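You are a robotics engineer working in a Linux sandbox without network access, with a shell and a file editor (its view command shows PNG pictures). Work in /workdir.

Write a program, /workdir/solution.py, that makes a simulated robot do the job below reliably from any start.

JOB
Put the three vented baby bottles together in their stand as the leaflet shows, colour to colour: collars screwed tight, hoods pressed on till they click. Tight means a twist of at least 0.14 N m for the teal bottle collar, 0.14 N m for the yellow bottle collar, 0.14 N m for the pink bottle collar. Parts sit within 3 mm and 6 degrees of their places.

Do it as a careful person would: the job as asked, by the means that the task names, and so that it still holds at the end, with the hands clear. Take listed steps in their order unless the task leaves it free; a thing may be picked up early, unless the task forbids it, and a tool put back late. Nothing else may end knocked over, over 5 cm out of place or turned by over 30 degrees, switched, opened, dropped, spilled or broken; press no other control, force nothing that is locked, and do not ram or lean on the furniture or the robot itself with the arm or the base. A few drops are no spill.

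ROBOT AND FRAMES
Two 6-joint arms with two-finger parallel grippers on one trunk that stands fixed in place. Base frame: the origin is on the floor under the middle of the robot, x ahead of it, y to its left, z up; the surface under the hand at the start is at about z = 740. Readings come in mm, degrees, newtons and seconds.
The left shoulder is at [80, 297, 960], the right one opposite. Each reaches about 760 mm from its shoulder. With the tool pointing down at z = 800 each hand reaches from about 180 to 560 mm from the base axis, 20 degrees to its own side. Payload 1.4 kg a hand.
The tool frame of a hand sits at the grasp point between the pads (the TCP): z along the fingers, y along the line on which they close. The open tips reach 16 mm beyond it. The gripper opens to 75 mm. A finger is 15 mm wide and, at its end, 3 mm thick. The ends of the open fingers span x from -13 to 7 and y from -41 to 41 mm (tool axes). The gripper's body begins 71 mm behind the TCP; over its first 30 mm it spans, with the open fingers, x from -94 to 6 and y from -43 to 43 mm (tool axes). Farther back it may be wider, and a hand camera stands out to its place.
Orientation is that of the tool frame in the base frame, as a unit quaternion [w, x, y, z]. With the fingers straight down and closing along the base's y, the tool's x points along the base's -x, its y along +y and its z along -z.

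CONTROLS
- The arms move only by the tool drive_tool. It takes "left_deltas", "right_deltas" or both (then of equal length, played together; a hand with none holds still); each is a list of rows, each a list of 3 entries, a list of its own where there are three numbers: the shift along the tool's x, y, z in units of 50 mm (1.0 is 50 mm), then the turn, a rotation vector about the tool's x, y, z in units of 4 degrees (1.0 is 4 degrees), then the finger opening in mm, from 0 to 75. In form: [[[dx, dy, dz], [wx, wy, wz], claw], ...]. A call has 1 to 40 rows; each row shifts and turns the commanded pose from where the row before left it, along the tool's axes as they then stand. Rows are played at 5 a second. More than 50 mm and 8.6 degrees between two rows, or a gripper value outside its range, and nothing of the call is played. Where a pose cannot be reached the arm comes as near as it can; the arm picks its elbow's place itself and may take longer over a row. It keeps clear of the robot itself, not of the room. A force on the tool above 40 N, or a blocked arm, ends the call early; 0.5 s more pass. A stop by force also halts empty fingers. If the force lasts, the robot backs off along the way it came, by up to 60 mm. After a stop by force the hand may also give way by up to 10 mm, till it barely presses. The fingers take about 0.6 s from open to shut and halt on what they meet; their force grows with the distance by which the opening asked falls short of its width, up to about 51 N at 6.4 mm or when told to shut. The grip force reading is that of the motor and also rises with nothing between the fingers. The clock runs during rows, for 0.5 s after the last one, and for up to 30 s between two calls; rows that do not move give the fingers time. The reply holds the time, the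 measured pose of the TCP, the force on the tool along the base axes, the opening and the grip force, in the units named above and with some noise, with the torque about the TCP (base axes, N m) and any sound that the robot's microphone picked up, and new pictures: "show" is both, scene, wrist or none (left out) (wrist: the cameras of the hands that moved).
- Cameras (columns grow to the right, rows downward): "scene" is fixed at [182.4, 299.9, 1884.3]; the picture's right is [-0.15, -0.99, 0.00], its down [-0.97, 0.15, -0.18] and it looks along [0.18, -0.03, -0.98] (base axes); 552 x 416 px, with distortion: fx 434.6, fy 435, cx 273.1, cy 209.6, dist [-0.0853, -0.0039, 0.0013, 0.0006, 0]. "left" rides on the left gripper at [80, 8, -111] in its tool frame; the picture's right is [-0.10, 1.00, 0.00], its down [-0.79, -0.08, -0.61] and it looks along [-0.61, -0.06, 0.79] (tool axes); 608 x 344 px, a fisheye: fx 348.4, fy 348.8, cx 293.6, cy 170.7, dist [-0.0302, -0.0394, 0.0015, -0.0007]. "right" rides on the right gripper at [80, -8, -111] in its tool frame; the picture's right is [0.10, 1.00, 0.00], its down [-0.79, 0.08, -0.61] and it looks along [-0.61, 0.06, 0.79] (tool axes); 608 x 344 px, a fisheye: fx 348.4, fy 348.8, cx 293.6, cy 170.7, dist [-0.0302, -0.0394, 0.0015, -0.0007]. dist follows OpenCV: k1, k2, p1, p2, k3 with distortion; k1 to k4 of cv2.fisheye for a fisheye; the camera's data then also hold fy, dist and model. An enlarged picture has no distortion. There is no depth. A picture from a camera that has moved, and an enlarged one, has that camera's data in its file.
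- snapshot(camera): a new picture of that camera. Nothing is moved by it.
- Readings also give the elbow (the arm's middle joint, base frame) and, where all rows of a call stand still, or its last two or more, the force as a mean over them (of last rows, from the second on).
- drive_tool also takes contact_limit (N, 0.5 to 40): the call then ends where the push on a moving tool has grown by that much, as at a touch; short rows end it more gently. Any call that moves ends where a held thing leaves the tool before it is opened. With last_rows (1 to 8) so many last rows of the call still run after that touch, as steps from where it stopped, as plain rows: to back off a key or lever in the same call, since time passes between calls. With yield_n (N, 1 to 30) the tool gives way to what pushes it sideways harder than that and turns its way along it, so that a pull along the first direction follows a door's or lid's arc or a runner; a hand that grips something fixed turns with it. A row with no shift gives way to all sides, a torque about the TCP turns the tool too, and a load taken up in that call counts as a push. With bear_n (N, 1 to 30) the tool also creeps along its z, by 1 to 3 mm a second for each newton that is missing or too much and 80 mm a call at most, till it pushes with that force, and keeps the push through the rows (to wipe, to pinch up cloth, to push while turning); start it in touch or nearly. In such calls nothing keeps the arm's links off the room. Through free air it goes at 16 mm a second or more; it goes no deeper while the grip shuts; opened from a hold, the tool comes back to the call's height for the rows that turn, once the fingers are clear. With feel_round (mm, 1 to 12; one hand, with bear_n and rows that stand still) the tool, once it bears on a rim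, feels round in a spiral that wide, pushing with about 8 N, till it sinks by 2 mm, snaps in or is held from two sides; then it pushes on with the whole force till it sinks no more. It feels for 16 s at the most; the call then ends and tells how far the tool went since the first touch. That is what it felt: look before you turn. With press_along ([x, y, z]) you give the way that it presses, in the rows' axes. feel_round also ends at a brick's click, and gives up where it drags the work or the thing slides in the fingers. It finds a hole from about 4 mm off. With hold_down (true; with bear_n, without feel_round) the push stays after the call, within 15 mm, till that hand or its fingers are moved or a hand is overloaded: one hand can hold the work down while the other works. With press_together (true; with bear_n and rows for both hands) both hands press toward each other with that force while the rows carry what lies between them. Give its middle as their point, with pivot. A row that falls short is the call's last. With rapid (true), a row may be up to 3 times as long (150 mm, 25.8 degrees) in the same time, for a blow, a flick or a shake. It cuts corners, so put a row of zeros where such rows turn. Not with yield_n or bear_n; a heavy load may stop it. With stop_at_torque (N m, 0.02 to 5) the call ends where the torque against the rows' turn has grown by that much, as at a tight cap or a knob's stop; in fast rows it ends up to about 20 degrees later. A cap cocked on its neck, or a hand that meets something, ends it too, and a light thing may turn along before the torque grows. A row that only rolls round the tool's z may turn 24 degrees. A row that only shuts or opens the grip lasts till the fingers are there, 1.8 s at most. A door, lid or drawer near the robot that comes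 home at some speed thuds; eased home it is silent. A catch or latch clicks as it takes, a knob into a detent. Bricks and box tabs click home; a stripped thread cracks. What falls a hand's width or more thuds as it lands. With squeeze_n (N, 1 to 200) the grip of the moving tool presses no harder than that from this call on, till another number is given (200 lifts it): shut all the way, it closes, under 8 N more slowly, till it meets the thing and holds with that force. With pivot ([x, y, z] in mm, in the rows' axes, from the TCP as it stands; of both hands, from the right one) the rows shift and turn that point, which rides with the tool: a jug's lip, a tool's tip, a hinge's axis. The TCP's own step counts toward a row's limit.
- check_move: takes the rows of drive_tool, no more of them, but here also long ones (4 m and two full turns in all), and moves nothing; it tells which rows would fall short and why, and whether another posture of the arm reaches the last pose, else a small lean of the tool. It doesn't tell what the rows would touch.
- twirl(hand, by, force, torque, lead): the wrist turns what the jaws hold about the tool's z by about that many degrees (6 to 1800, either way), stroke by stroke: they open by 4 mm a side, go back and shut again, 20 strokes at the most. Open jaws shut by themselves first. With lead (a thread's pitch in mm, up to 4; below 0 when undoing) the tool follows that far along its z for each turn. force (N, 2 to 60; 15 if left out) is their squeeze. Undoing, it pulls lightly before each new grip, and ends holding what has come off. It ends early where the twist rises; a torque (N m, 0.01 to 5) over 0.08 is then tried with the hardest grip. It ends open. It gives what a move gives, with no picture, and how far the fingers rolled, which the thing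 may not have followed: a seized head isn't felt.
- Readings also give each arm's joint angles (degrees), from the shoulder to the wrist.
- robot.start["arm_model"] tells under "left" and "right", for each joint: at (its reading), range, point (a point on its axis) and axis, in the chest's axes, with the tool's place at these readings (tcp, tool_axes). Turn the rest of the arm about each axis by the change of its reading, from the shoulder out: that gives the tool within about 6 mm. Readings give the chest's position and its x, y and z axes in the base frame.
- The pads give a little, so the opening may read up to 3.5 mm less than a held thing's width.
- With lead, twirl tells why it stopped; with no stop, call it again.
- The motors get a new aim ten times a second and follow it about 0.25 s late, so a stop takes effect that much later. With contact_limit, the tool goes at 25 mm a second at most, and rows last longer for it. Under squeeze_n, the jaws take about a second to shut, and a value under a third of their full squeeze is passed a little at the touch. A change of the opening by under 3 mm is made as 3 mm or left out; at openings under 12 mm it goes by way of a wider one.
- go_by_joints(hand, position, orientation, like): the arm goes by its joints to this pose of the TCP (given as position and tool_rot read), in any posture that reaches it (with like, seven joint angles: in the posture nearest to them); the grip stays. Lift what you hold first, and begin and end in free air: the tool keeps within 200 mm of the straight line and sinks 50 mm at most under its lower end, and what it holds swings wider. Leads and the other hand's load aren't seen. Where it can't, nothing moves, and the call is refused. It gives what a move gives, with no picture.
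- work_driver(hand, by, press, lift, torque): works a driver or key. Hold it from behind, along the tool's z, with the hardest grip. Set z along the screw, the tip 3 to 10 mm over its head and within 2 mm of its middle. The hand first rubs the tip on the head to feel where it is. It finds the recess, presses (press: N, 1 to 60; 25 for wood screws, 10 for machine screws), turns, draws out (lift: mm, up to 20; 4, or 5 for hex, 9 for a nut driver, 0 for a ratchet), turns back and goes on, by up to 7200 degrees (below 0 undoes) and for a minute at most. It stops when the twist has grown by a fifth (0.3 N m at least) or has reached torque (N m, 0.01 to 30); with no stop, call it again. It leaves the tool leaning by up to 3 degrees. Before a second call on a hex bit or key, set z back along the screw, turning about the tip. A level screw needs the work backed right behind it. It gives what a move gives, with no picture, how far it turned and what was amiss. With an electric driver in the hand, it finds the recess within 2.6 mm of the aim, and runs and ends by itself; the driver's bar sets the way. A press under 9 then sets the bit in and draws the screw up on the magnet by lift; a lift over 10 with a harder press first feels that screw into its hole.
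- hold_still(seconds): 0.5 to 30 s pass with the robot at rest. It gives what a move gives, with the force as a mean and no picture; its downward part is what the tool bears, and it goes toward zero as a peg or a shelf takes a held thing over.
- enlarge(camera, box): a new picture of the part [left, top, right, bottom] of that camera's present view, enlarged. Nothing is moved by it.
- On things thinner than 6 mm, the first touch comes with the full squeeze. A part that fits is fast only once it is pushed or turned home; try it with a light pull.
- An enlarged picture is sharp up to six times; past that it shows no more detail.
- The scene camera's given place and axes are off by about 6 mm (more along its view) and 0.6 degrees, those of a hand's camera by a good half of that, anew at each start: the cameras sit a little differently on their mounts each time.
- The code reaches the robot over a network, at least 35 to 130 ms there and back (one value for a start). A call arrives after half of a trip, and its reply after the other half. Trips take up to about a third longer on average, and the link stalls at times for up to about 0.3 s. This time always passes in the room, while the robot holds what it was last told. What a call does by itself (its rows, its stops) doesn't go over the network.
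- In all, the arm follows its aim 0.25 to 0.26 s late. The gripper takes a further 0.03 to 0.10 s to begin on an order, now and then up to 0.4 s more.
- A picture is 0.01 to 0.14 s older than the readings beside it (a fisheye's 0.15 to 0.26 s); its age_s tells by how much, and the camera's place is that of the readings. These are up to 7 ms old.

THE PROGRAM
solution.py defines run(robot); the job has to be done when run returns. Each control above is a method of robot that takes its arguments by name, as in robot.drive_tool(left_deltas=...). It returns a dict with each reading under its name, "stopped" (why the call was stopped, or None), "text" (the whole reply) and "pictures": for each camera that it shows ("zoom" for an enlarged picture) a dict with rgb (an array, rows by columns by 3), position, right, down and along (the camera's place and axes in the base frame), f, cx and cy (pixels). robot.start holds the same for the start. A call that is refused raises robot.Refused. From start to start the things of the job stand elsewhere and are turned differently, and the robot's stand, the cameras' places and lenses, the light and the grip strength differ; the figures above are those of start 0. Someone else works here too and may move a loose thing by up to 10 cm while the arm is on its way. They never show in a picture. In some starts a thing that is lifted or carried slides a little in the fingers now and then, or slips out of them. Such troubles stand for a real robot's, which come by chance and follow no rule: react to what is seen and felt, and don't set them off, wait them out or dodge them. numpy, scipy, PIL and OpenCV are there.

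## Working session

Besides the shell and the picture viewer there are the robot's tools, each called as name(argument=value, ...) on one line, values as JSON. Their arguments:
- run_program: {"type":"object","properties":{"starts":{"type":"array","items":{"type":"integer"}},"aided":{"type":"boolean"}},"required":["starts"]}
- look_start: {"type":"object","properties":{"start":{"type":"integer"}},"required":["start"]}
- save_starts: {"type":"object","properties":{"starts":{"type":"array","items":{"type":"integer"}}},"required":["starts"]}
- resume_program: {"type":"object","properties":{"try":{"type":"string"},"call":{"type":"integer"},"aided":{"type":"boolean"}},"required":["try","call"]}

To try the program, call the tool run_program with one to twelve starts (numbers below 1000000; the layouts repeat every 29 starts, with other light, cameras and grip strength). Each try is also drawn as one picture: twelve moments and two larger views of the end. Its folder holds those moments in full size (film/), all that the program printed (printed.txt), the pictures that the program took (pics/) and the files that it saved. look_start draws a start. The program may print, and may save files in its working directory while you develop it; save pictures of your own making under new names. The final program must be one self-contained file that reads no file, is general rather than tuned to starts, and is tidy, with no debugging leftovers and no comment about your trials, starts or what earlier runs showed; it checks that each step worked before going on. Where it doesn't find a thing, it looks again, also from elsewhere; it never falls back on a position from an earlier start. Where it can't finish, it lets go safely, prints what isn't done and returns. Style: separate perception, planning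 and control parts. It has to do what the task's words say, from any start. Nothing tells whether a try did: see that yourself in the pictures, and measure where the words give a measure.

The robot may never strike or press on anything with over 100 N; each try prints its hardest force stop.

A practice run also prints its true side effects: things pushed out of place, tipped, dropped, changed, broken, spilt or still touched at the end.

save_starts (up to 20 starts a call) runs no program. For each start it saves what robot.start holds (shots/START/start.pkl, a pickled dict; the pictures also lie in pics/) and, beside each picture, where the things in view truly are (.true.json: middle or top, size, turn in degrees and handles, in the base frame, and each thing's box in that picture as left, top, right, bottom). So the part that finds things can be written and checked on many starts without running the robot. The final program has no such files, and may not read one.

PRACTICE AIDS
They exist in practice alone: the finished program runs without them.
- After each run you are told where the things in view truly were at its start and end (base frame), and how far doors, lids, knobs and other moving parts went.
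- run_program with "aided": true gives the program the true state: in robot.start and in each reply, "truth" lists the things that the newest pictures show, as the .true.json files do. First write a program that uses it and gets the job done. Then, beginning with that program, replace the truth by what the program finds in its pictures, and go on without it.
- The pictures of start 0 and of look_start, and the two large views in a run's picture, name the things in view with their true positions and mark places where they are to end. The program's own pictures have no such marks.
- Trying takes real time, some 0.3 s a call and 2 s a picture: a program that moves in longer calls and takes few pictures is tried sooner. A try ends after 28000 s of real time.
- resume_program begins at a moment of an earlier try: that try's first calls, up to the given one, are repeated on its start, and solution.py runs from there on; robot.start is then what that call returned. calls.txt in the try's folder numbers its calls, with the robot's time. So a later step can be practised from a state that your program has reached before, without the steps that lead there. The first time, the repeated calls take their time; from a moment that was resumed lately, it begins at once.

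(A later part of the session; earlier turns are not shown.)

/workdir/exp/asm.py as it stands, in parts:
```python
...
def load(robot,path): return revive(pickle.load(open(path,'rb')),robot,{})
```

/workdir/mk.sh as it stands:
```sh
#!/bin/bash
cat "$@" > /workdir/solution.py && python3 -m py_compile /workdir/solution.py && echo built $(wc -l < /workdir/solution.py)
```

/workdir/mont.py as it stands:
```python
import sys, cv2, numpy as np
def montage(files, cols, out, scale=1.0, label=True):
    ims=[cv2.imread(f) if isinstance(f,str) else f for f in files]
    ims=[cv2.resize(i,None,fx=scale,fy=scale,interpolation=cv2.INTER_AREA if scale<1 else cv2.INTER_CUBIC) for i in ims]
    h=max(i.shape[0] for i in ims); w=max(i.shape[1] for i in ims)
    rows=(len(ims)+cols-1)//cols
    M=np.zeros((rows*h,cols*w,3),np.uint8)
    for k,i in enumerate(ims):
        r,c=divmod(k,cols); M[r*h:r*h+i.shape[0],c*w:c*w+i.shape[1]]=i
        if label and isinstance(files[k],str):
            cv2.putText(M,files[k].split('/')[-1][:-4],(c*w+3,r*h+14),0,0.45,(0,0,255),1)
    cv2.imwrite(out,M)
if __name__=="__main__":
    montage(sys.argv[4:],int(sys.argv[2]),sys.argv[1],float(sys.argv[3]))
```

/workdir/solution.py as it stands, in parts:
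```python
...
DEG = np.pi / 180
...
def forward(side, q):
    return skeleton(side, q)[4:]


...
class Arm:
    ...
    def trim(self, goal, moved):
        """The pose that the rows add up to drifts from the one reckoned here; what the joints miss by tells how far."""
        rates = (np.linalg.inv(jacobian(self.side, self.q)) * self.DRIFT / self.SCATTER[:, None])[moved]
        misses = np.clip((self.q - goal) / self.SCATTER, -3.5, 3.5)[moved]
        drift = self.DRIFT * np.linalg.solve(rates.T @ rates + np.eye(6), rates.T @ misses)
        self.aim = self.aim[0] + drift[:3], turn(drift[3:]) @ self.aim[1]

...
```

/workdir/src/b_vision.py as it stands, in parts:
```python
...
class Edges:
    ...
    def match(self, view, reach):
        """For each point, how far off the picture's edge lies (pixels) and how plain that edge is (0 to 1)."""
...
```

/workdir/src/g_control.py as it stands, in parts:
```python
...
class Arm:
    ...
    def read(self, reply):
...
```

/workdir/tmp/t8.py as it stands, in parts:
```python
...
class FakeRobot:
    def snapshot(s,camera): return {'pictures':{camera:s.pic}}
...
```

```bash
cd /workdir && sed -n 60,200p src/a_geometry.py; for n in 420 423 444; do python3 -c "
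import json;d=json.load(open('runs/061_start777001/pics/${n}_left.json'));print({k:d[k] for k in d if k in('position','right','down','along')})"; done; cat exp/trace.py
```

```text
def swing(a, b):
    """The shortest rotation that takes direction a to direction b."""
    return turn(unit(np.cross(a, b) + [1e-9, 0, 0]) * angle_between(a, b))


def angle_between(a, b):
    return np.arctan2(np.linalg.norm(np.cross(a, b)), np.dot(a, b))


def heading(azimuth):
    return rot_z(azimuth)[..., 0]


def flat_distance(a, b):
    return float(np.hypot(a[0] - b[0], a[1] - b[1]))


def tool_axes(azimuth, lean):
    """The tool with its jaws closing level and its fingers leaning from plumb toward the azimuth."""
    return rot_z(azimuth) @ rot_y(-lean) @ POINTING_DOWN


def arm_base(side):
    return np.array([60.0, -300.0 * SIDES[side], 960.0])


def link_axes(q):
    """The axes of the link between the pitch joint and the wrist point."""
    return rot_z(q[..., 0]) @ rot_y(q[..., 1:4].sum(-1) - np.pi)


def skeleton(side, q):
    """Shoulder, elbow, pitch joint, wrist point, TCP and tool axes of the ideal arm."""
    link, q = link_axes(q), np.moveaxis(q, -1, 0)
    plane = rot_z(q[0])
    shoulder = arm_base(side) + plane[..., 0] * 20
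    elbow = shoulder + (plane @ rot_y(q[1]))[..., 2] * UPPER_ARM
    pitch_joint = elbow + plane @ rot_y(q[1] + q[2] - np.pi / 2) @ FOREARM
    wrist = pitch_joint - link[..., 2] * WRIST_LINK
    axes = link @ rot_x(-q[4]) @ rot_z(-q[5]) @ POINTING_DOWN
    return shoulder, elbow, pitch_joint, wrist, wrist + axes @ WRIST_TO_TCP, axes


def forward(side, q):
    return skeleton(side, q)[4:]


def inverse(side, tcp, axes):
    """Joint angles of the ideal arm with its elbow up; not a number beyond its reach."""
    wrist = tcp - axes @ WRIST_TO_TCP - arm_base(side)
    azimuth = np.arctan2(wrist[..., 1], wrist[..., 0])
    hand = rot_z(-azimuth) @ axes @ POINTING_DOWN
    pitch, sway = np.arctan2(hand[..., 0, 2], hand[..., 2, 2]), np.arcsin(np.clip(hand[..., 1, 2], -1, 1))
    rolled = rot_x(sway) @ rot_y(-pitch) @ hand
    out = np.hypot(wrist[..., 0], wrist[..., 1]) + np.sin(pitch) * WRIST_LINK - 20
    up = wrist[..., 2] + np.cos(pitch) * WRIST_LINK
    cosine = (UPPER_ARM ** 2 + out ** 2 + up ** 2 - FOREARM @ FOREARM) / (2 * UPPER_ARM * np.hypot(out, up))
    shoulder = np.arctan2(out, up) - np.arccos(np.where(np.abs(cosine) < 1, cosine, np.nan))
    forearm = np.arctan2(np.cos(shoulder) * UPPER_ARM - up, out - np.sin(shoulder) * UPPER_ARM)
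    elbow = forearm + np.arctan2(FOREARM[2], FOREARM[0]) + np.pi / 2 - shoulder
    return np.stack([azimuth, shoulder, elbow, pitch + np.pi - shoulder - elbow, sway,
                     -np.arctan2(rolled[..., 1, 0], rolled[..., 0, 0])], -1)


def freedom(q):
    """How far the joint nearest to one of its limits is from it; negative where there are no such angles."""
    return np.nan_to_num(np.minimum(q - JOINT_LOW, JOINT_HIGH - q).min(-1), nan=-1)


def jacobian(side, q, point=None):
    """How a point riding with the tool (rows 0-2) and the tool's turn (rows 3-5) follow the joints."""
    shoulder, elbow, pitch_joint, wrist, tcp, axes = skeleton(side, q)
    across = rot_z(q[0])[:, 1]
    joint_axes = np.array([UP, across, across, across, -link_axes(q)[:, 0], axes[:, 2]])
    pivots = np.array([arm_base(side), shoulder, elbow, pitch_joint, wrist, wrist])
    return np.vstack([np.cross(joint_axes, (tcp if point is None else point) - pivots).T, joint_axes.T])


def weight_torques(side, q):
    """Roughly the torque (N m) with which the arm's own weight loads each joint."""
    shoulder, elbow, pitch_joint, wrist, _, axes = skeleton(side, q)
    masses = np.array([1.5, 1.0, 0.45, 1.1])
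    centres = np.stack([(shoulder + elbow) / 2, (elbow + pitch_joint) / 2, wrist, wrist + 70 * axes[..., 2]], -2)
    plane, torques = rot_z(q[..., 0]), np.zeros(q.shape)
    for k, pivot in enumerate((shoulder, elbow, pitch_joint)):
        torques[..., k + 1] = ((centres[..., k:, :] - pivot[..., None, :]) @ plane)[..., 0] @ masses[k:]
    torques[..., 4] = -70 * masses[3] * np.sin(q[..., 4]) * np.cos(q[..., 1:4].sum(-1) - np.pi)
    return torques * 9.81e-3


class ArmModel:
    """Where an arm and its camera truly are for given motor readings.

    The errors: 6 joint offsets, 4 flexes under weight, 6 plays, the base's shift (3) and tilt (2),
    and the camera mount's shift (3) and turn (3).
    """

    OFFSET, FLEX, PLAY = slice(0, 6), slice(6, 10), slice(10, 16)
    SHIFT, TILT, MOUNT = slice(16, 19), slice(19, 21), slice(21, 27)
    EXPECTED = np.r_[np.zeros(6), np.array([0, 0, 0.25, 1.4]) * DEG,
                     np.array([0.11, 0.08, 0.02, 0.04, 0.18, 0.07]) * DEG, 0, 0, 0, 0, -0.8 * DEG, np.zeros(6)]
    SPREAD = np.r_[np.array([1.5, 1.5, 1.5, 3, 3, 3, 0.06, 0.1, 0.4, 0.8]) * DEG, np.full(6, 0.06 * DEG),
                   12, 12, 5, 0.7 * DEG, 0.7 * DEG, 4, 3, 4, np.full(3, 0.4 * DEG)]

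    def __init__(self, side, errors=None):
        self.side = side
        self.errors = self.EXPECTED.copy() if errors is None else errors
        s = SIDES[side]
        u, _, v = np.linalg.svd(np.array([[0.098 * s, 0.995, 0], [-0.787, 0.078 * s, -0.612],
                                          [-0.609, 0.06 * s, 0.791]]).T)
        self.nominal_mount = np.array([80.5, -8.0 * s, -111.0]), u @ v

    def bend(self, q, slack):
        e = self.errors
        return e[self.OFFSET] + np.r_[0, e[self.FLEX], 0] * weight_torques(self.side, q) - e[self.PLAY] * slack

    def mount(self):
        e = self.errors[self.MOUNT]
        return self.nominal_mount[0] + e[:3], turn(e[3:]) @ self.nominal_mount[1]

    def shift(self, q):
        """The base's shift as it shows at the hand: along a stretched arm only so much of it does."""
        along = (rot_z(q[..., 0]) @ rot_y(q[..., 1] + q[..., 2] / 2 - 7 * DEG))[..., 2]
        outward, most = along @ self.errors[self.SHIFT], 39 * np.sin(q[..., 2] / 2 - 9 * DEG)
        return self.errors[self.SHIFT] + along * (np.clip(outward, -most, most) - outward)[..., None]

    def tool(self, q, slack=0):
        tcp, axes = forward(self.side, q + self.bend(q, slack))
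        base, tilt = arm_base(self.side), turn(np.r_[self.errors[self.TILT], 0])
        return base + self.shift(q) + (tcp - base) @ tilt.T, tilt @ axes

    def camera(self, q, slack=0):
        (tcp, axes), (place, view) = self.tool(q, slack), self.mount()
        return tcp + axes @ place, axes @ view

    def joints(self, tcp, axes, slack=0):
        """The readings at which the tool truly has this pose."""
        base, tilt, q = arm_base(self.side), turn(np.r_[self.errors[self.TILT], 0]), JOINT_HIGH
        for _ in range(3):
            q = inverse(self.side, base + (tcp - base - self.shift(q)) @ tilt, tilt.T @ axes)
        return q - self.bend(q - self.errors[self.OFFSET], slack)
{'position': [209.9, 220.9, 1022.6], 'right': [0.8086, 0.587, -0.04], 'down': [0.5498, -0.7296, 0.4065], 'along': [0.2095, -0.3507, -0.9128]}
{'position': [236.7, 310.0, 918.6], 'right': [0.9962, 0.078, -0.0393], 'down': [0.079, -0.6148, 0.7847], 'along': [0.0371, -0.7848, -0.6186]}
{'position': [210.0, 222.4, 1022.2], 'right': [0.8125, 0.5819, -0.0338], 'down': [0.5467, -0.7406, 0.3908], 'along': [0.2023, -0.336, -0.9199]}


# ---- development tracing (not part of the final program)
import pickle, time, re, traceback, os
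np.set_printoptions(precision=1,suppress=True,linewidth=200)
_LOG=open('log.txt','w'); _S=dict(n=0,clock=0,truth=None,depth=0,pic=0)
def log(*a): print('#%d %.0fs'%(_S['n'],_S['clock']),' '*_S['depth'],*a,file=_LOG,flush=True)
class Logged:
    def __init__(s,robot): s.r=robot; s.start=robot.start; s.Refused=robot.Refused
    def __getattr__(s,name):
        f=getattr(s.r,name)
        def g(**kw):
            r=f(**kw); _S['n']+=1; _S['clock']=r.get('clock',_S['clock'])
            if name=='snapshot': _S['picture']=r['pictures'][kw['camera']]
            if r.get('truth') and name!='drive_tool': _S['truth']=r['truth']
            extra=[l for l in r['text'].split('\n') if l and not re.match(r'(stops so far|clock|left_|right_|chest|taken|left joints|right joints|[\d.]+ times)',l)]
            if extra or r['stopped']: log('[%s]'%name,extra)
            return r
        return g
def tnear(p,r=40):
    return ' | '.join('%s %s t%d z%s'%(t['name'].split()[-1],np.array(t['centre']).astype(int),t['tilt'],t['foot_top_z'][0]) for t in _S['truth'] or [] if flat_distance(t['centre'],p)<r)
def overlay(view,bodies,name,scale=1.0):
    im=cv2.resize(view.rgb[...,::-1],None,fx=scale,fy=scale,interpolation=cv2.INTER_CUBIC).copy()
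    for b in bodies:
        try: px=Edges.of(view,b,[o for o in bodies if o is not b]).pixels
        except Exception: continue
        for u in px: cv2.circle(im,tuple(np.round(((u+.5)*scale-.5)*16).astype(int)),9,(0,0,255),-1,cv2.LINE_AA,4)
    cv2.imwrite(name,im)
def desc(x):
    if isinstance(x,Body): return '%s@%s'%(x,x.foot)+('' if abs(x.axis[2])>.9999 else ' ax%s'%(x.axis/DEG))
    if isinstance(x,Arm): return x.side
    if isinstance(x,Move): return 'Move(%.0f %s %s lean%.0f %s)'%(x.cost,x.side,desc(x.part),np.arctan2(-x.held.axis[0],-x.held.axis[2])/DEG,desc(x.spot) if x.spot else '')
    return '' if isinstance(x,(View,np.ndarray)) else str(x)
def wrap(cls,name,before=None,after=None,nest=False):
    f=getattr(cls,name)
    def g(self,*a,**k):
        if before: before(self,*a,**k)
        _S['depth']+=nest
        try: r=f(self,*a,**k)
        finally: _S['depth']-=nest
        if after: after(self,r,*a,**k)
        return r
    setattr(cls,name,g)
for _n in ('pick','put_down','insert','run_down','tighten','recover'): wrap(Hands,_n,lambda s,*a,_n=_n:log(_n.upper(),*map(desc,a)),nest=True)
wrap(Job,'search',lambda s:log('SEARCH',s.eyes.missing()),lambda s,r:log('searched; missing',s.eyes.missing()),True)
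wrap(Job,'survey',after=lambda s,r:log('SURVEY',[(b,int(s.eyes.merits[b])) for b in s.eyes.atlas.bodies if s.eyes.merits[b]<3],'missing',s.eyes.missing(),'slabs',[x.frame[0] for x in s.eyes.slabs[::4]],'shift',[m.errors[ArmModel.SHIFT] for m in s.eyes.atlas.models.values()]))
_fits=[]
wrap(Arm,'read',after=lambda s,r,reply:setattr(s,'force',np.array(reply[s.side+'_wrist_force'])))
wrap(Fit,'__init__',after=lambda s,r,*a,**k:_fits.append(s) or _fits.__delitem__(slice(0,-8)))
def _look(s,view,arm=None,**k):
    _S['pic']=_S['n']; _S['view']=view; overlay(view,s.atlas.landmarks(view)[:12]+s.stacked()+s.held(),'v%04d.jpg'%_S['n'])
wrap(Eyes,'look',after=_look)
def _loc(s,r,view,guess,*a,**k):
    f=_fits[-1]; _S['locs']=_S.get('locs',[])[-3:]+[(r,max(x.quality for x in _fits[-2:]))]
    if not r and f.count>24 or f.quality<.65 and f.count>24 or np.linalg.norm(f.body.foot-guess.foot)>2.5: log('locate',guess,'q%.2f n%d'%(f.quality,f.count),'d',f.body.foot-guess.foot,*(['ax',f.body.axis[:2]/DEG] if abs(f.body.axis[2])<.99999 else []),'' if r else 'FAILED')
    if not r and f.count>24: overlay(view,[f.body],'f%04d.jpg'%_S['n'],1.5)
wrap(Eyes,'locate',after=_loc)
def _rel(s,r,view,part,h):
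    f=max(_fits,key=lambda f:f.quality+.1*(f is _fits[0])); ray=unit(part.at(h)-view.eye); side=unit(np.cross(UP,ray)); B=np.array([ray,side,np.cross(ray,side)])
    _S['rel']=(part.at(h),f.body.at(h),r.at(h),f.quality,ray); arm=min(s.arms.values(),key=lambda a:np.linalg.norm(a.where(PINCH)-part.at(h)))
    log('reloc',part.kind,'q%.2f n%d'%(f.quality,f.count),'ray/side/up',B@(f.body.at(h)-part.at(h)),'elbow %.0f'%(arm.q[2]/DEG),'' if r is not part else 'UNUSED')
    if r is part: overlay(view,[f.body],'f%04d.jpg'%_S['n'],1.5)
wrap(Eyes,'relocate',lambda *a:_fits.clear(),_rel)
def _ref0(s,view,arm): _S['held']=arm.held; _fits.clear()
def _ref(s,r,view,arm):
    _S['hq']=max(f.quality for f in _fits)
    if not r: overlay(view,s.held(),'f%04d.jpg'%_S['n'],1.5)
    if len(_fits)>1 or not r or np.linalg.norm(arm.held.middle()-_S['held'].middle())>1.5: log('held q',np.array([f.quality*100 for f in _fits]).astype(int),'d',arm.held.middle()-_S['held'].middle(),'ang %.1f'%(angle_between(arm.held.axis,_S['held'].axis)/DEG),'' if r else 'FAILED')
wrap(Eyes,'refit_held',_ref0,_ref)
import sys
wrap(Eyes,'forget',lambda s,b:b in s.merits and _S['clock']>45 and sys._getframe(2).f_code.co_name!='pick' and log('FORGOT',desc(b),'in',sys._getframe(2).f_code.co_name,'merit %.1f'%s.merits[b]))
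wrap(Eyes,'doubt',lambda s,b:sys._getframe(2).f_code.co_name=='inspect' and log('DOUBT',*map(desc,b)))
wrap(Eyes,'note',lambda s,b,*a:_S['clock']>45 and log('note',desc(b),a[:1]))
wrap(Arm,'settle',lambda s,*a:_S.update(n0=_S['n']),lambda s,r,spot,goal,*a:r and log('settle x%d'%(_S['n']-_S['n0']),'step mm',np.prod(s.fine_step(spot,goal),0)[Arm.FINE]))
def _tr0(s,goal,moved): _S['aim']=s.aim
def _tr(s,r,goal,moved):
    d=_S.setdefault('drift',{}).setdefault(s.side,[np.eye(3),np.zeros(3)]); R=s.aim[1]@_S['aim'][1].T
    d[0],d[1]=R@d[0],R@(d[1]+[400,0,850]-_S['aim'][0])+s.aim[0]-[400,0,850]
    print(_S['n'],s.side,*np.round((s.q-goal)/DEG,2),*moved.astype(int),*np.round(d[1],2),*np.round(turn_of(d[0])/DEG,2),*np.round(s.q/DEG),file=_TRIM,flush=True)
_TRIM=open('trim.txt','w'); wrap(Arm,'trim',_tr0,_tr)
wrap(Hands,'close_on',lambda s,arm,part:_S.update(p0=arm.where(PINCH)),lambda s,r,arm,part:log('gap',arm.gap,'crept',arm.where(PINCH)-_S['p0']))
wrap(Eyes,'collar_height',after=lambda s,r,*a:log('collar height %.1f'%r))
wrap(Hands,'lower',after=lambda s,r,arm,well,*a:log('lowered',r[0],'F',arm.force))
def _route(s,path,arm,goal,more=()):
    tcps,axes=arm.model.tool(path); c=s.terrain(more=more).arm_cost(arm.side,s.cloud(arm),path,tcps-10*UP,axes)
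    if c.max()>max(c[0],c[-1],6): log('ROUTE crowded',c[0],c.max(),c[-1],'at',c.argmax())
wrap(Planner,'route',after=_route)
wrap(Hands,'check_stand',lambda s:log('CHECK_STAND'),nest=True)
wrap(Hands,'press_home',after=lambda s,r,arm:log('pressed',r))
wrap(Arm,'orbit',after=lambda s,r,centre,axis,angle,*a,**k:log('orbit %.0f'%(angle/DEG),'off',s.where(PINCH)-centre,'M %.2f'%(s.moment@axis),'F',s.force))
KIND=dict(bottle='bottle',tube='vent',teat='teat',collar='collar',hood='hood',stand='stand')
def tfind(kind,p):
    c=[t for t in _S['truth'] or [] if KIND.get(t['name'].split()[-1])==kind and np.linalg.norm(t['centre']-p)<35]
    return min(c,key=lambda t:np.linalg.norm(t['centre']-p)) if c else None
def _sight(s,r,arm,well):
    h=arm.held.carried(*arm.pose()); view=_S['view']; out=unit((h.middle()-view.eye)*[1,1,0]); B=np.array([out,np.cross(UP,out),UP])
    e=68 if h.kind=='vent' else 0; msg=['sight',h.kind,'lean %.0f'%(np.arccos(-arm.held.axis[2])/DEG),'est',B@(h.at(e)-r.at(e)),'tilt',(B@h.axis/DEG)[:2]]
    a,b=tfind(h.kind,h.middle()),tfind('bottle',well.at(62)) if well.stack and h.kind!='bottle' else None
    if a and b:
        true=np.array(a['centre'])-b['centre']+[0,0,54+8-HANDLING[h.kind].seat-h.shape.height/2]
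        msg+=['ERR',B@(h.middle()-r.middle()-true),'truetilt',a['tilt']]
        pickle.dump(dict(pic=_S['picture'],eye=view.eye,axes=view.axes,pose=arm.pose(),gap=arm.gap,kind=h.kind,before=(_S['held'].foot,_S['held'].axis),after=(arm.held.foot,arm.held.axis),well=well.foot,stack=[(x.kind,x.foot) for x in well.stack],seat=r.foot,a=a,b=b,rel=_S.get('rel'),taken=(arm.taken.foot,arm.taken.axis)),open('s%04d.pkl'%_S['n'],'wb'))
    log(*msg,'q%.0f'%(100*_S['hq']))
wrap(Hands,'sight_seat',after=_sight)
_cs=Hands.check_seated
def _check(s,arm,well):
    try: _cs(s,arm,well)
    finally: log('truth:',tnear(well.foot))
def _fos(s,r,view,seat):
    f=max(_fits,key=lambda f:f.quality); m=HANDLING[seat.kind].mouth
    log('onseat',seat,'q%.2f n%d'%(f.quality,f.count),'d',f.body.at(m)-seat.at(m),'ax',f.body.axis[:2]/DEG,'' if r else 'FAILED')
    if not r: overlay(view,[f.body],'f%04d.jpg'%_S['n'],1.5)
wrap(Eyes,'find_on_seat',lambda *a:_fits.clear(),_fos)
Hands.check_seated=_check
_print=print
def _p(*a): log('>>>',*a); _print(*a)
class Pick(pickle.Pickler):
    def reducer_override(s,o):
        if isinstance(o,Shape): return (str,('SHAPE',))
        if type(o).__module__==Job.__module__ and not isinstance(o,type):
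            return (dict,(),None,None,iter([('__cls',type(o).__name__),('__vars',[(k,[*v.items()] if k=='merits' else v) for k,v in vars(o).items() if k!='robot'])]))
        return NotImplemented
def revive(o,robot,memo):
    if id(o) in memo: return memo[id(o)]
    if isinstance(o,dict) and '__cls' in o:
        c=globals()[o['__cls']]; x=memo[id(o)]=c.__new__(c)
        for k,v in o['__vars']: v=revive(v,robot,memo); setattr(x,k,dict(v) if k=='merits' else v)
        if c is Body: x.shape=SHAPES[x.kind]
        elif c in (Rig,Eyes): x.robot=robot
        return x
    if isinstance(o,dict): x=memo[id(o)]={}; x.update({k:revive(v,robot,memo) for k,v in o.items()}); return x
    if isinstance(o,list): x=memo[id(o)]=[]; x.extend(revive(v,robot,memo) for v in o); return x
    if type(o) is tuple: return tuple(revive(v,robot,memo) for v in o)
    return o
def _ck(s,step):
    Pick(open('ck%04d.pkl'%_S['n'],'wb')).dump(s); log('== advance',step,'cpu %.0f'%time.process_time())
    if step==STOP_AT or _S['n']>1150: raise KeyboardInterrupt
wrap(Job,'advance',_ck)
RESUME=STOP_AT=RESUMES=None
if os.path.exists('/workdir/exp/options.py'): exec(open('/workdir/exp/options.py').read())
def run(robot):
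    global print,RESUME
    if RESUMES: RESUME='/workdir/runs/%s.pkl'%RESUMES[min(RESUMES,key=lambda t:abs(t-robot.start['clock']))]
    robot=Logged(robot); job=Job(robot)
    if RESUME:
        raw=pickle.load(open(RESUME,'rb')); job=revive(raw,robot,{}); Job.survey=lambda s:None; vars(job.rig).setdefault('thudded',False); _S['n']=int(RESUME[-8:-4])
        robot.start=pickle.load(open(os.path.dirname(RESUME)+'/start.pkl','rb'))
    pickle.dump(dict(pictures=dict(scene=robot.start['pictures']['scene'])),open('start.pkl','wb'))
    print=lambda *a,**k: _print(*a,**k) if k else _p(*a)
    for phase in (job.carry_out,job.stand_back):
        try: phase()
        except (Setback,robot.Refused) as trouble: print('Stopping:',trouble)
        except KeyboardInterrupt: break
        except Exception: print(traceback.format_exc()[-900:]); break
    job.report()
```

```bash
cd /workdir && cat > exp/probe.py <<'E'
def run(robot):
    print(robot.start["text"][:1500])
    for camera in ("left", "scene"):
        reply = robot.snapshot(camera=camera)
        print([(t["name"], t["centre"]) for t in reply.get("truth") or [] if "collar" in t["name"]])
E
./mk.sh exp/probe.py
```

```text
built 5
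```

resume_program(try="061_start777001", call=386, aided=true)

```text
start 777001: the program ran to its end; ended at 768 s after 2 calls; force stops 0; side effects: fb collar2 is still touched; picture: runs/062_start777001/film.png
truly, at the start (base frame, mm): bottle stand middle [450.0, 233.0, 756.0], turned -86.0 degrees; teal vented bottle middle [237.0, 334.0, 794.0], turned 165.0 degrees; vent tube middle [472.0, 607.0, 783.0], turned -99.0 degrees; latex teat middle [336.0, -79.0, 760.0], turned -41.0 degrees; yellow vented bottle middle [338.0, 156.0, 794.0], turned 126.0 degrees; vent tube middle [614.0, 495.0, 783.0], turned -170.0 degrees; latex teat middle [479.0, 1.0, 760.0], turned -46.0 degrees; pink vented bottle middle [393.0, 417.0, 794.0], turned -35.0 degrees; vent tube middle [547.0, 286.0, 783.0], turned 129.0 degrees; latex teat middle [397.0, 2.0, 760.0], turned -61.0 degrees; teal bottle collar middle [257.0, 93.0, 750.0], turned 175.0 degrees; teal teat hood middle [587.0, -76.0, 762.0], turned 87.0 degrees; yellow bottle collar middle [247.0, 175.0, 750.0], turned 33.0 degrees; yellow teat hood middle [538.0, -262.0, 762.0], turned -143.0 degrees; pink bottle collar middle [551.0, 83.0, 750.0], turned 167.0 degrees; pink teat hood middle [565.0, 213.0, 762.0], turned -76.0 degrees
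truly, at the end (base frame, mm): bottle stand middle [449.0, 233.0, 756.0], turned -87.0 degrees; teal vented bottle middle [444.0, 313.0, 802.0], turned -136.0 degrees; vent tube middle [444.0, 313.0, 827.0], turned -176.0 degrees; latex teat middle [450.0, 234.0, 878.0], turned 0.0 degrees; yellow vented bottle middle [449.0, 234.0, 802.0], turned 95.0 degrees; vent tube middle [449.0, 234.0, 827.0], turned 164.0 degrees; latex teat middle [444.0, 313.0, 878.0], turned -13.0 degrees; pink vented bottle middle [454.0, 153.0, 802.0], turned -127.0 degrees; vent tube middle [455.0, 153.0, 827.0], turned 52.0 degrees; latex teat middle [455.0, 153.0, 878.0], turned -110.0 degrees; teal bottle collar middle [257.0, 93.0, 750.0], turned 175.0 degrees; teal teat hood middle [587.0, -76.0, 762.0], turned 87.0 degrees; yellow bottle collar middle [309.0, 156.0, 750.0], turned 30.0 degrees; yellow teat hood middle [538.0, -262.0, 762.0], turned -143.0 degrees; pink bottle collar middle [454.0, 153.0, 855.0], turned -115.0 degrees; pink teat hood middle [565.0, 213.0, 762.0], turned -76.0 degrees
clock: 767.9
left_position: [258.2, 194.1, 766.2]
left_tool_rot: [-0.079, 0.766, 0.575, 0.278]
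left_wrist_force: [0.5, 0.0, 17.2]
left_moment: [-0.23, -0.57, -0.02]
left_finger_gap: 67.3
left_finger_force: 2.0
left_joint angles: [58.1, 32.9, 0.0, 135.5, 25.0, 121.2, -44.4]
left_elbow: [145.9, 160.9, 1182.0]
left hand out of reach, approached as far as the arm can: row 3 (row 3: the arm would meet the robot's body; short by 0.0 mm and 6.0 degrees)
right_position: [193.9, -329.1, 969.5]
right_tool_rot: [0.129, 0.11, 0.985, -0.014]
right_wrist_force: [0.7, 0.2, 1.4]
right_moment: [0.02, 0.04, 0.0]
right_finger_gap: 67.7
right_finger_force: 0.1
right_joint angles: [-12.3, -35.1, 0.0, 130.4, 69.8, 90.1, 0.4]
right_elbow: [-68.9, -272.1, 1175.9]
left joints allow a turn about the tool's z of: [0.0, -40.0]
chest position: [-0.2, -0.1, 960.0]
chest axes: [[1.0, 0.0, 0.0001], [0.0, 1.0, 0.0001], [-0.0001, -0.0001, 1.0]]
[('teal bottle collar', [257.0, 93.0, 750.0]), ('yellow bottle collar', [309.0, 156.0, 750.0]), ('pink bottle collar', [454.0, 153.0, 855.0])]
[('teal bottle collar', [257.0, 93.0, 750.0]), ('yellow bottle collar', [309.0, 156.0, 750.0]), ('pink bottle collar', [454.0, 153.0, 855.0])]
```

```bash
cd /workdir && ./mk.sh src/[a-z]_*.py && md5sum solution.py && ls runs | tail -2 && ls runs/062*/pics
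```

```text
built 2402
bd36205fe15e80855d15c99c51b8a9e4  solution.py
061_start777001
062_start777001
435_left.json
435_left.png
436_scene.json
436_scene.png
```

```bash
cd /workdir && python3 mont.py tmp/p.png 2 1.3 runs/062_start777001/pics/*.png && grep -n "def lying_on" -B2 -A8 src/e_eyes.py | head -5; grep -n "FINGER_PIECES" -A6 src/b_vision.py | head -30
```

```text
91-        return [part for well in self.known("well") if self.merits[well] > least_merit for part in well.contents()]
92-
93:    def lying_on(self, well):
94-        """Loose parts that have come to rest askew in a well or on what it holds."""
95-        return [body for body in self.atlas.bodies
338:FINGER_PIECES = [np.array(corners, float) for corners in (
339-    [(7, 0, 16), (7, 2.8, 16), (-4.3, 0, 16), (7, 7.5, -10), (-27, 0, -10), (7, 0, -10)],
340-    [(7, 7.5, -10), (-27, 0, -10), (7, 0, -10), (7, 27, -56), (7, 0, -56), (-66, 0, -50)],
341-    [(8, 28, -54), (8, -50, -62), (-92, -50, -62), (-92, 28, -54), (8, 28, -90), (8, -50, -90)])]
342-
343-
344-def hide_fingers(view, tcp, axes, gap):
--
346:        for piece in FINGER_PIECES:
347-            view.hide(tcp + ((piece + [0, gap / 2, 0]) * [1, side, 1]) @ axes.T, 3)
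348-
349-
350-def fit_mount(view, gap):
351-    """Moves a view that is posed in its tool's frame until the open fingers fit; returns the information gained."""
352-    sides = [(a + (b - a) * t, b - a) for a, b in zip(FINGER_OUTLINE, FINGER_OUTLINE[1:])
```

View /workdir/tmp/p.png

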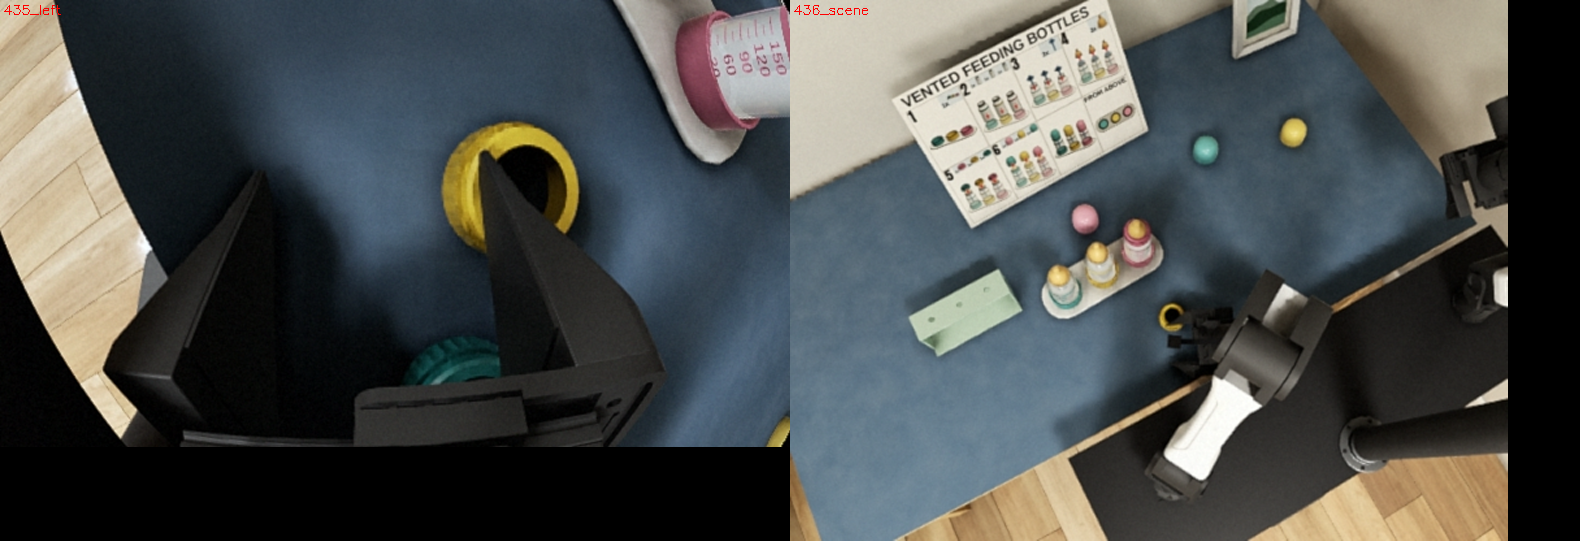

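```bash
cd /workdir && ./mk.sh exp/probe.py
```

```text
built 5
```

resume_program(try="061_start777001", call=378, aided=true)

```text
start 777001: the program ran to its end; ended at 750 s after 2 calls; force stops 0; side effects: fb collar2 is still touched; picture: runs/063_start777001/film.png
truly, at the start (base frame, mm): bottle stand middle [450.0, 233.0, 756.0], turned -86.0 degrees; teal vented bottle middle [237.0, 334.0, 794.0], turned 165.0 degrees; vent tube middle [472.0, 607.0, 783.0], turned -99.0 degrees; latex teat middle [336.0, -79.0, 760.0], turned -41.0 degrees; yellow vented bottle middle [338.0, 156.0, 794.0], turned 126.0 degrees; vent tube middle [614.0, 495.0, 783.0], turned -170.0 degrees; latex teat middle [479.0, 1.0, 760.0], turned -46.0 degrees; pink vented bottle middle [393.0, 417.0, 794.0], turned -35.0 degrees; vent tube middle [547.0, 286.0, 783.0], turned 129.0 degrees; latex teat middle [397.0, 2.0, 760.0], turned -61.0 degrees; teal bottle collar middle [257.0, 93.0, 750.0], turned 175.0 degrees; teal teat hood middle [587.0, -76.0, 762.0], turned 87.0 degrees; yellow bottle collar middle [247.0, 175.0, 750.0], turned 33.0 degrees; yellow teat hood middle [538.0, -262.0, 762.0], turned -143.0 degrees; pink bottle collar middle [551.0, 83.0, 750.0], turned 167.0 degrees; pink teat hood middle [565.0, 213.0, 762.0], turned -76.0 degrees
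truly, at the end (base frame, mm): bottle stand middle [449.0, 233.0, 756.0], turned -87.0 degrees; teal vented bottle middle [444.0, 313.0, 802.0], turned -136.0 degrees; vent tube middle [444.0, 313.0, 827.0], turned -176.0 degrees; latex teat middle [450.0, 234.0, 878.0], turned 0.0 degrees; yellow vented bottle middle [449.0, 234.0, 802.0], turned 95.0 degrees; vent tube middle [449.0, 234.0, 827.0], turned 164.0 degrees; latex teat middle [444.0, 313.0, 878.0], turned -13.0 degrees; pink vented bottle middle [454.0, 153.0, 802.0], turned -127.0 degrees; vent tube middle [455.0, 153.0, 827.0], turned 52.0 degrees; latex teat middle [455.0, 153.0, 878.0], turned -110.0 degrees; teal bottle collar middle [257.0, 93.0, 750.0], turned 175.0 degrees; teal teat hood middle [587.0, -76.0, 762.0], turned 87.0 degrees; yellow bottle collar middle [299.0, 164.0, 750.0], turned 34.0 degrees; yellow teat hood middle [538.0, -262.0, 762.0], turned -143.0 degrees; pink bottle collar middle [454.0, 153.0, 855.0], turned -115.0 degrees; pink teat hood middle [565.0, 213.0, 762.0], turned -76.0 degrees
clock: 749.5
left_position: [242.3, 188.8, 769.8]
left_tool_rot: [0.062, 0.628, 0.77, -0.095]
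left_wrist_force: [-8.7, 4.5, 26.2]
left_moment: [-0.15, -1.08, 0.05]
left_finger_gap: 66.3
left_finger_force: 0.2
left_joint angles: [30.7, 11.3, 0.0, 146.4, 16.8, 78.2, -47.1]
left_elbow: [121.9, 262.9, 1219.0]
right_position: [194.1, -328.9, 969.9]
right_tool_rot: [0.129, 0.11, 0.985, -0.014]
right_wrist_force: [0.8, 0.4, 1.5]
right_moment: [0.02, 0.04, 0.0]
right_finger_gap: 67.7
right_finger_force: 0.1
right_joint angles: [-12.2, -35.1, 0.0, 130.3, 69.8, 90.1, 0.5]
right_elbow: [-68.9, -272.1, 1175.9]
left joints allow a turn about the tool's z of: [20.0, -40.0]
chest position: [-0.5, -0.1, 960.0]
chest axes: [[1.0, 0.0, 0.0004], [0.0, 1.0, 0.0001], [-0.0004, -0.0001, 1.0]]
[('teal bottle collar', [257.0, 93.0, 750.0]), ('yellow bottle collar', [299.0, 164.0, 750.0]), ('pink bottle collar', [454.0, 153.0, 855.0])]
[('teal bottle collar', [257.0, 93.0, 750.0]), ('yellow bottle collar', [299.0, 164.0, 750.0]), ('pink bottle collar', [454.0, 153.0, 855.0])]
```

```bash
cd /workdir && ./mk.sh src/[a-z]_*.py && md5sum solution.py && python3 mont.py tmp/p.png 2 1.3 runs/063_start777001/pics/*.png; cat runs/05[389]_*/log.txt | grep -o "settle x[0-9]*" | sort | uniq -c; grep -n "settle x[6-9]" runs/05[389]_*/log.txt | head -40
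```

```text
built 2402
bd36205fe15e80855d15c99c51b8a9e4  solution.py
    505 settle x1
    282 settle x2
    120 settle x3
     57 settle x4
     31 settle x5
     13 settle x6
     13 settle x7
     10 settle x8
runs/053_start21/log.txt:102:#207 438s   settle x7 step mm [0.5 7.3 0.5]
runs/053_start22/log.txt:70:#155 329s   settle x7 step mm [ 0.5 11.4 -0.2]
runs/053_start24/log.txt:95:#190 408s   settle x8 step mm [ 0.6 10.2  1.6]
runs/053_start24/log.txt:125:#249 526s   settle x6 step mm [-0.3 10.7  0.4]
runs/053_start24/log.txt:209:#410 892s   settle x8 step mm [-0.9  0.8  0.3]
runs/053_start24/log.txt:274:#537 1185s   settle x8 step mm [0.1 5.6 0.1]
runs/053_start25/log.txt:195:#406 840s   settle x7 step mm [-1.3  1.   0.4]
runs/053_start26/log.txt:119:#213 440s   settle x8 step mm [-0.7 10.1 -0.1]
runs/053_start26/log.txt:135:#243 499s   settle x6 step mm [-0.3 10.7  0.4]
runs/058_start657/log.txt:141:#282 573s   settle x8 step mm [-0.7 10.4 -0.4]
runs/058_start668/log.txt:405:#772 1626s   settle x7 step mm [ 0.5 11.2  0. ]
runs/058_start698/log.txt:122:#248 467s   settle x6 step mm [-0.4 12.3  0.6]
runs/058_start728/log.txt:138:#258 506s   settle x7 step mm [-0.  12.9  0.1]
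runs/058_start728/log.txt:395:#736 1522s   settle x7 step mm [-0.7 13.4 -0.4]
runs/058_start728/log.txt:416:#791 1635s   settle x8 step mm [-0.2 13.1  0.5]
runs/058_start789/log.txt:339:#645 1432s   settle x8 step mm [0.  5.3 0. ]
runs/058_start830/log.txt:66:#134 286s   settle x7 step mm [ 0.7 13.  -0.3]
runs/058_start830/log.txt:327:#593 1210s   settle x7 step mm [0.9 0.5 1.1]
runs/058_start830/log.txt:399:#717 1482s   settle x7 step mm [-1.3  1.4  1.5]
runs/058_start830/log.txt:411:#743 1541s   settle x6 step mm [ 0.1 -1.3  1.9]
runs/058_start830/log.txt:418:#761 1583s   settle x6 step mm [-1.1 -1.5 -0.8]
runs/058_start830/log.txt:533:#1001 2082s   settle x8 step mm [-0.7  5.3 -2.8]
runs/059_start1022/log.txt:105:#216 429s   settle x6 step mm [ 0.   1.3 -0.9]
runs/059_start1052/log.txt:383:#697 1522s   settle x7 step mm [-0.1 38.6  0.3]
runs/059_start1082/log.txt:113:#224 453s   settle x8 step mm [-0.3 12.9 -2.2]
runs/059_start1082/log.txt:203:#383 766s   settle x6 step mm [0.3 0.3 1.7]
runs/059_start1082/log.txt:396:#770 1623s   settle x6 step mm [-0.4 10.7  0.3]
runs/059_start1113/log.txt:154:#288 574s   settle x7 step mm [-0.2 12.  -0.1]
runs/059_start1113/log.txt:191:#365 745s   settle x7 step mm [ 1.6 -1.   0.6]
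runs/059_start891/log.txt:52:#134 277s   settle x7 step mm [-0.1 10.3 -0.2]
runs/059_start954/log.txt:145:#290 553s   settle x8 step mm [ 1.  10.7  0.5]
runs/059_start954/log.txt:347:#684 1412s   settle x6 step mm [-0.2  7.5  0.2]
runs/059_start991/log.txt:117:#237 475s   settle x6 step mm [ 0.2 11.1  0.5]
runs/059_start991/log.txt:137:#283 572s   settle x6 step mm [ 0.4 10.5 -0.3]
runs/059_start991/log.txt:172:#342 692s   settle x6 step mm [ 0.5  9.  -0.4]
runs/059_start991/log.txt:364:#705 1478s   settle x6 step mm [-0.3 10.2 -0.6]
```

View /workdir/tmp/p.png

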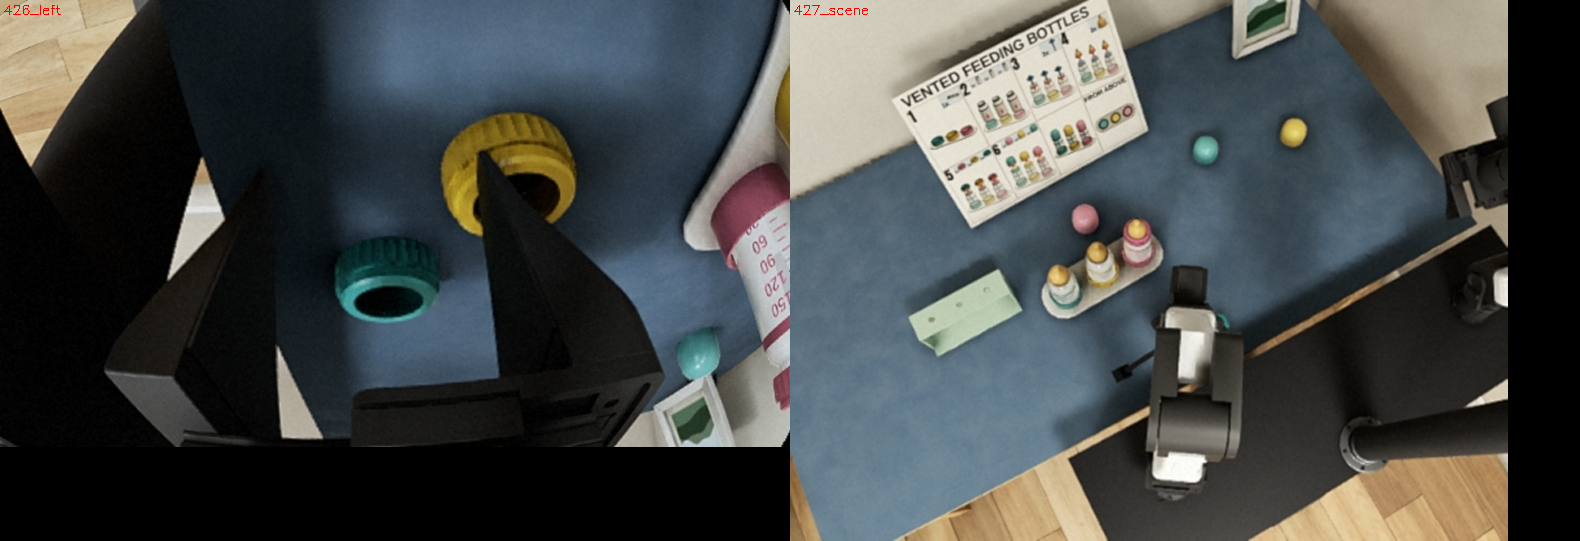

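```bash
cd /workdir && python3 - <<'E'
import glob, numpy as np
import solution as S
from solution import DEG
rows=[]
for f in glob.glob('runs/05[389]_*/trim.txt'):
    for l in open(f):
        w=l.split()
        if len(w)<26: continue
        miss=np.array(w[2:8],float)*DEG; q=np.array(w[20:26],float)*DEG
        (a,A),(b,B)=S.forward(w[1],q),S.forward(w[1],q-miss)
        d=a+A@S.PINCH-b-B@S.PINCH
        rows.append((np.linalg.norm(d),d[2],np.abs(miss).max()/DEG,sum(map(int,w[8:14])),f.split('/')[1],w[0],np.round(miss/DEG,1)))
D=np.array([r[:4] for r in rows])
print(len(D))
for name,k in (('dist',0),('dz',1),('maxjoint',2)):
    print(name,np.percentile(D[:,k],[50,90,99,99.9,100]).round(2))
for r in sorted(rows,key=lambda r:-r[0])[:16]: print(np.round(r[:4],1),r[4:])
E
grep -n "settle" src/*.py
```

```text
4790
dist [ 1.56  3.26  6.73  9.83 13.77]
dz [ 0.16  1.65  3.86  7.7  13.67]
maxjoint [0.29 0.64 1.31 2.03 3.58]
[13.8 13.7  1.8  6. ] ('058_start668', '241', array([ 0. , -1.8, -0.2,  0.2, -0.1,  0.1]))
[13.1 11.8  3.5  4. ] ('059_start1052', '685', array([ 0. ,  0.4, -3.5,  1.1, -0.1, -0.1]))
[10.6  8.2  1.3  6. ] ('058_start657', '306', array([-0.3,  0.1, -1.3, -0.5, -0.2,  0.2]))
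[10.4 -7.6  1.1  6. ] ('058_start830', '618', array([ 0. , -0. ,  1.1,  0.5, -0.1,  0. ]))
[10.1  9.5  1.5  4. ] ('059_start1052', '692', array([-0.1, -0.4, -1.5,  0.2,  0. , -0. ]))
[ 9.8 -6.6  2.5  6. ] ('058_start830', '805', array([ 0. ,  0.6, -0.5,  2.5, -0.1,  0.1]))
[ 9.2 -7.5  1.   6. ] ('058_start657', '173', array([-0.2,  0.2,  1. ,  0.4, -0.2,  0.2]))
[9.2 8.8 1.2 6. ] ('059_start924', '405', array([ 0.1, -1.2, -0.1, -0.1, -0.3,  0. ]))
[ 9.1 -7.2  0.7  6. ] ('058_start698', '328', array([ 0.1,  0.2,  0.6,  0.7,  0. , -0. ]))
[9.  7.3 1.4 2. ] ('058_start830', '712', array([ 0. ,  0.1, -1.4, -0. ,  0. , -0. ]))
[8.6 6.  2.7 6. ] ('059_start1082', '580', array([ 0.5,  0.8, -2.7,  0.9,  0.2,  0.2]))
[ 8.6 -7.9  1.2  6. ] ('058_start657', '123', array([-0.2,  0. ,  1.2, -0.4, -0.1,  0.1]))
[ 8.5 -7.4  0.8  6. ] ('053_start23', '536', array([0.2, 0. , 0.5, 0.8, 0.1, 0.3]))
[ 8.4 -8.3  2.3  3. ] ('059_start1052', '697', array([-0. , -0.2,  2.3, -1.1, -0. ,  0. ]))
[ 8.2 -8.1  0.7  6. ] ('058_start830', '990', array([-0. ,  0.7,  0.3, -0.6,  0. , -0.2]))
[ 8.2 -0.7  1.7  6. ] ('058_start758', '83', array([-0.4,  0. , -0.2, -1.7, -0.4,  0.1]))
src/g_control.py:155:    def settle(self, spot, goal, across, height=np.inf):
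src/h_job.py:72:        arm.settle(PINCH, tcp + axes @ PINCH, 1.8, 1.5)
src/h_job.py:76:        arm.settle(PINCH, seen.at(pinched_at(held)), 3.0, 2.8)
src/h_job.py:192:            if not arm.settle(arm.held.at(how.mouth), mouth + how.narrow * UP, 1.5 if how.narrow > 20 else 0.7):
src/h_job.py:266:                arm.settle(PINCH, centre, 2.0, 2.0)
src/h_job.py:286:        helper.settle(PINCH, goal + helper_axes @ PINCH, 2.5, 2.5)
src/h_job.py:312:            arm.settle(PINCH, centre, 2.0, 2.0)
```

```bash
cd /workdir && python3 - <<'E'
import glob, re, numpy as np
out=[]
for d in sorted(glob.glob('runs/05[389]_*')):
    T={}
    for l in open(d+'/trim.txt'):
        w=l.split()
        if len(w)>=26: T[int(w[0])]=np.array(w[2:8],float)
    L=open(d+'/log.txt').read().split('\n'); ctx=''
    for l in L:
        m=re.match(r'#\d+ \d+s\s+(PICK|INSERT|RUN_DOWN|TIGHTEN|PUT_DOWN)(.*)',l)
        if m: ctx=m[1]+m[2][:45]
        m=re.match(r'#(\d+) \d+s\s+settle x(\d+)',l)
        if m:
            n,k=int(m[1]),int(m[2])
            c=np.abs(np.cumsum([T[i] for i in range(n-k+1,n+1)],0)).max(0)
            out.append((c[2],c[4],c[5],d[5:],n,k,ctx))
A=np.array([o[:3] for o in out]); print(len(A)); print(np.percentile(A,[50,90,99,100],axis=0).round(2))
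for j in range(3):
    for o in sorted(out,key=lambda o:-o[j])[:5]: print(j,np.round(o[:3],1),o[3:])
E
```

```text
1031
[[0.03 0.1  0.  ]
 [0.19 0.18 0.1 ]
 [1.27 0.21 0.1 ]
 [7.6  0.22 0.11]]
0 [7.6 0.1 0.1] ('059_start1052', 689, 5, 'INSERT right yellow well@[376.4  84.1 740. ]')
0 [4.4 0.  0. ] ('059_start1052', 697, 7, 'INSERT right yellow well@[376.4  84.1 740. ]')
0 [2.7 0.1 0. ] ('053_start20', 700, 2, 'PICK Move(10 left teal hood@[619.2  40.3 740.1] l')
0 [1.7 0.  0.1] ('058_start830', 717, 7, 'RUN_DOWN pink well@[639.9  77.1 739.8]')
0 [1.7 0.1 0. ] ('058_start758', 629, 2, 'PICK Move(14 left teal hood@[585.3 -79.6 740.1] l')
1 [1.  0.2 0.1] ('058_start728', 791, 8, 'INSERT left yellow well@[526.  245.2 739.8]')
1 [0.  0.2 0.1] ('053_start20', 382, 1, 'TIGHTEN left')
1 [0.  0.2 0. ] ('058_start789', 297, 2, 'PICK Move(0 right teal collar@[529.7 -80.9 740.1]')
1 [0.  0.2 0.1] ('053_start22', 590, 4, 'INSERT left pink well@[306.2  69.8 739.9]')
1 [0.  0.2 0. ] ('058_start657', 130, 4, 'INSERT right pink well@[567.2  -6.8 740. ]')
2 [0.1 0.2 0.1] ('053_start22', 124, 2, 'INSERT left teal well@[326.8 228.7 739.7]')
2 [0.1 0.1 0.1] ('053_start22', 416, 3, 'RUN_DOWN yellow well@[316.  149.4 740. ]')
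2 [0.1 0.2 0.1] ('053_start24', 190, 8, 'INSERT left teal well@[340.5 116.5 739.9]')
2 [0.1 0.1 0.1] ('053_start24', 263, 2, 'PICK Move(0 left teat@[422.9 -22.8 739.9] lean15 ')
2 [0.1 0.1 0.1] ('058_start728', 476, 3, 'RUN_DOWN yellow well@[525.8 246.3 739.9]')
```

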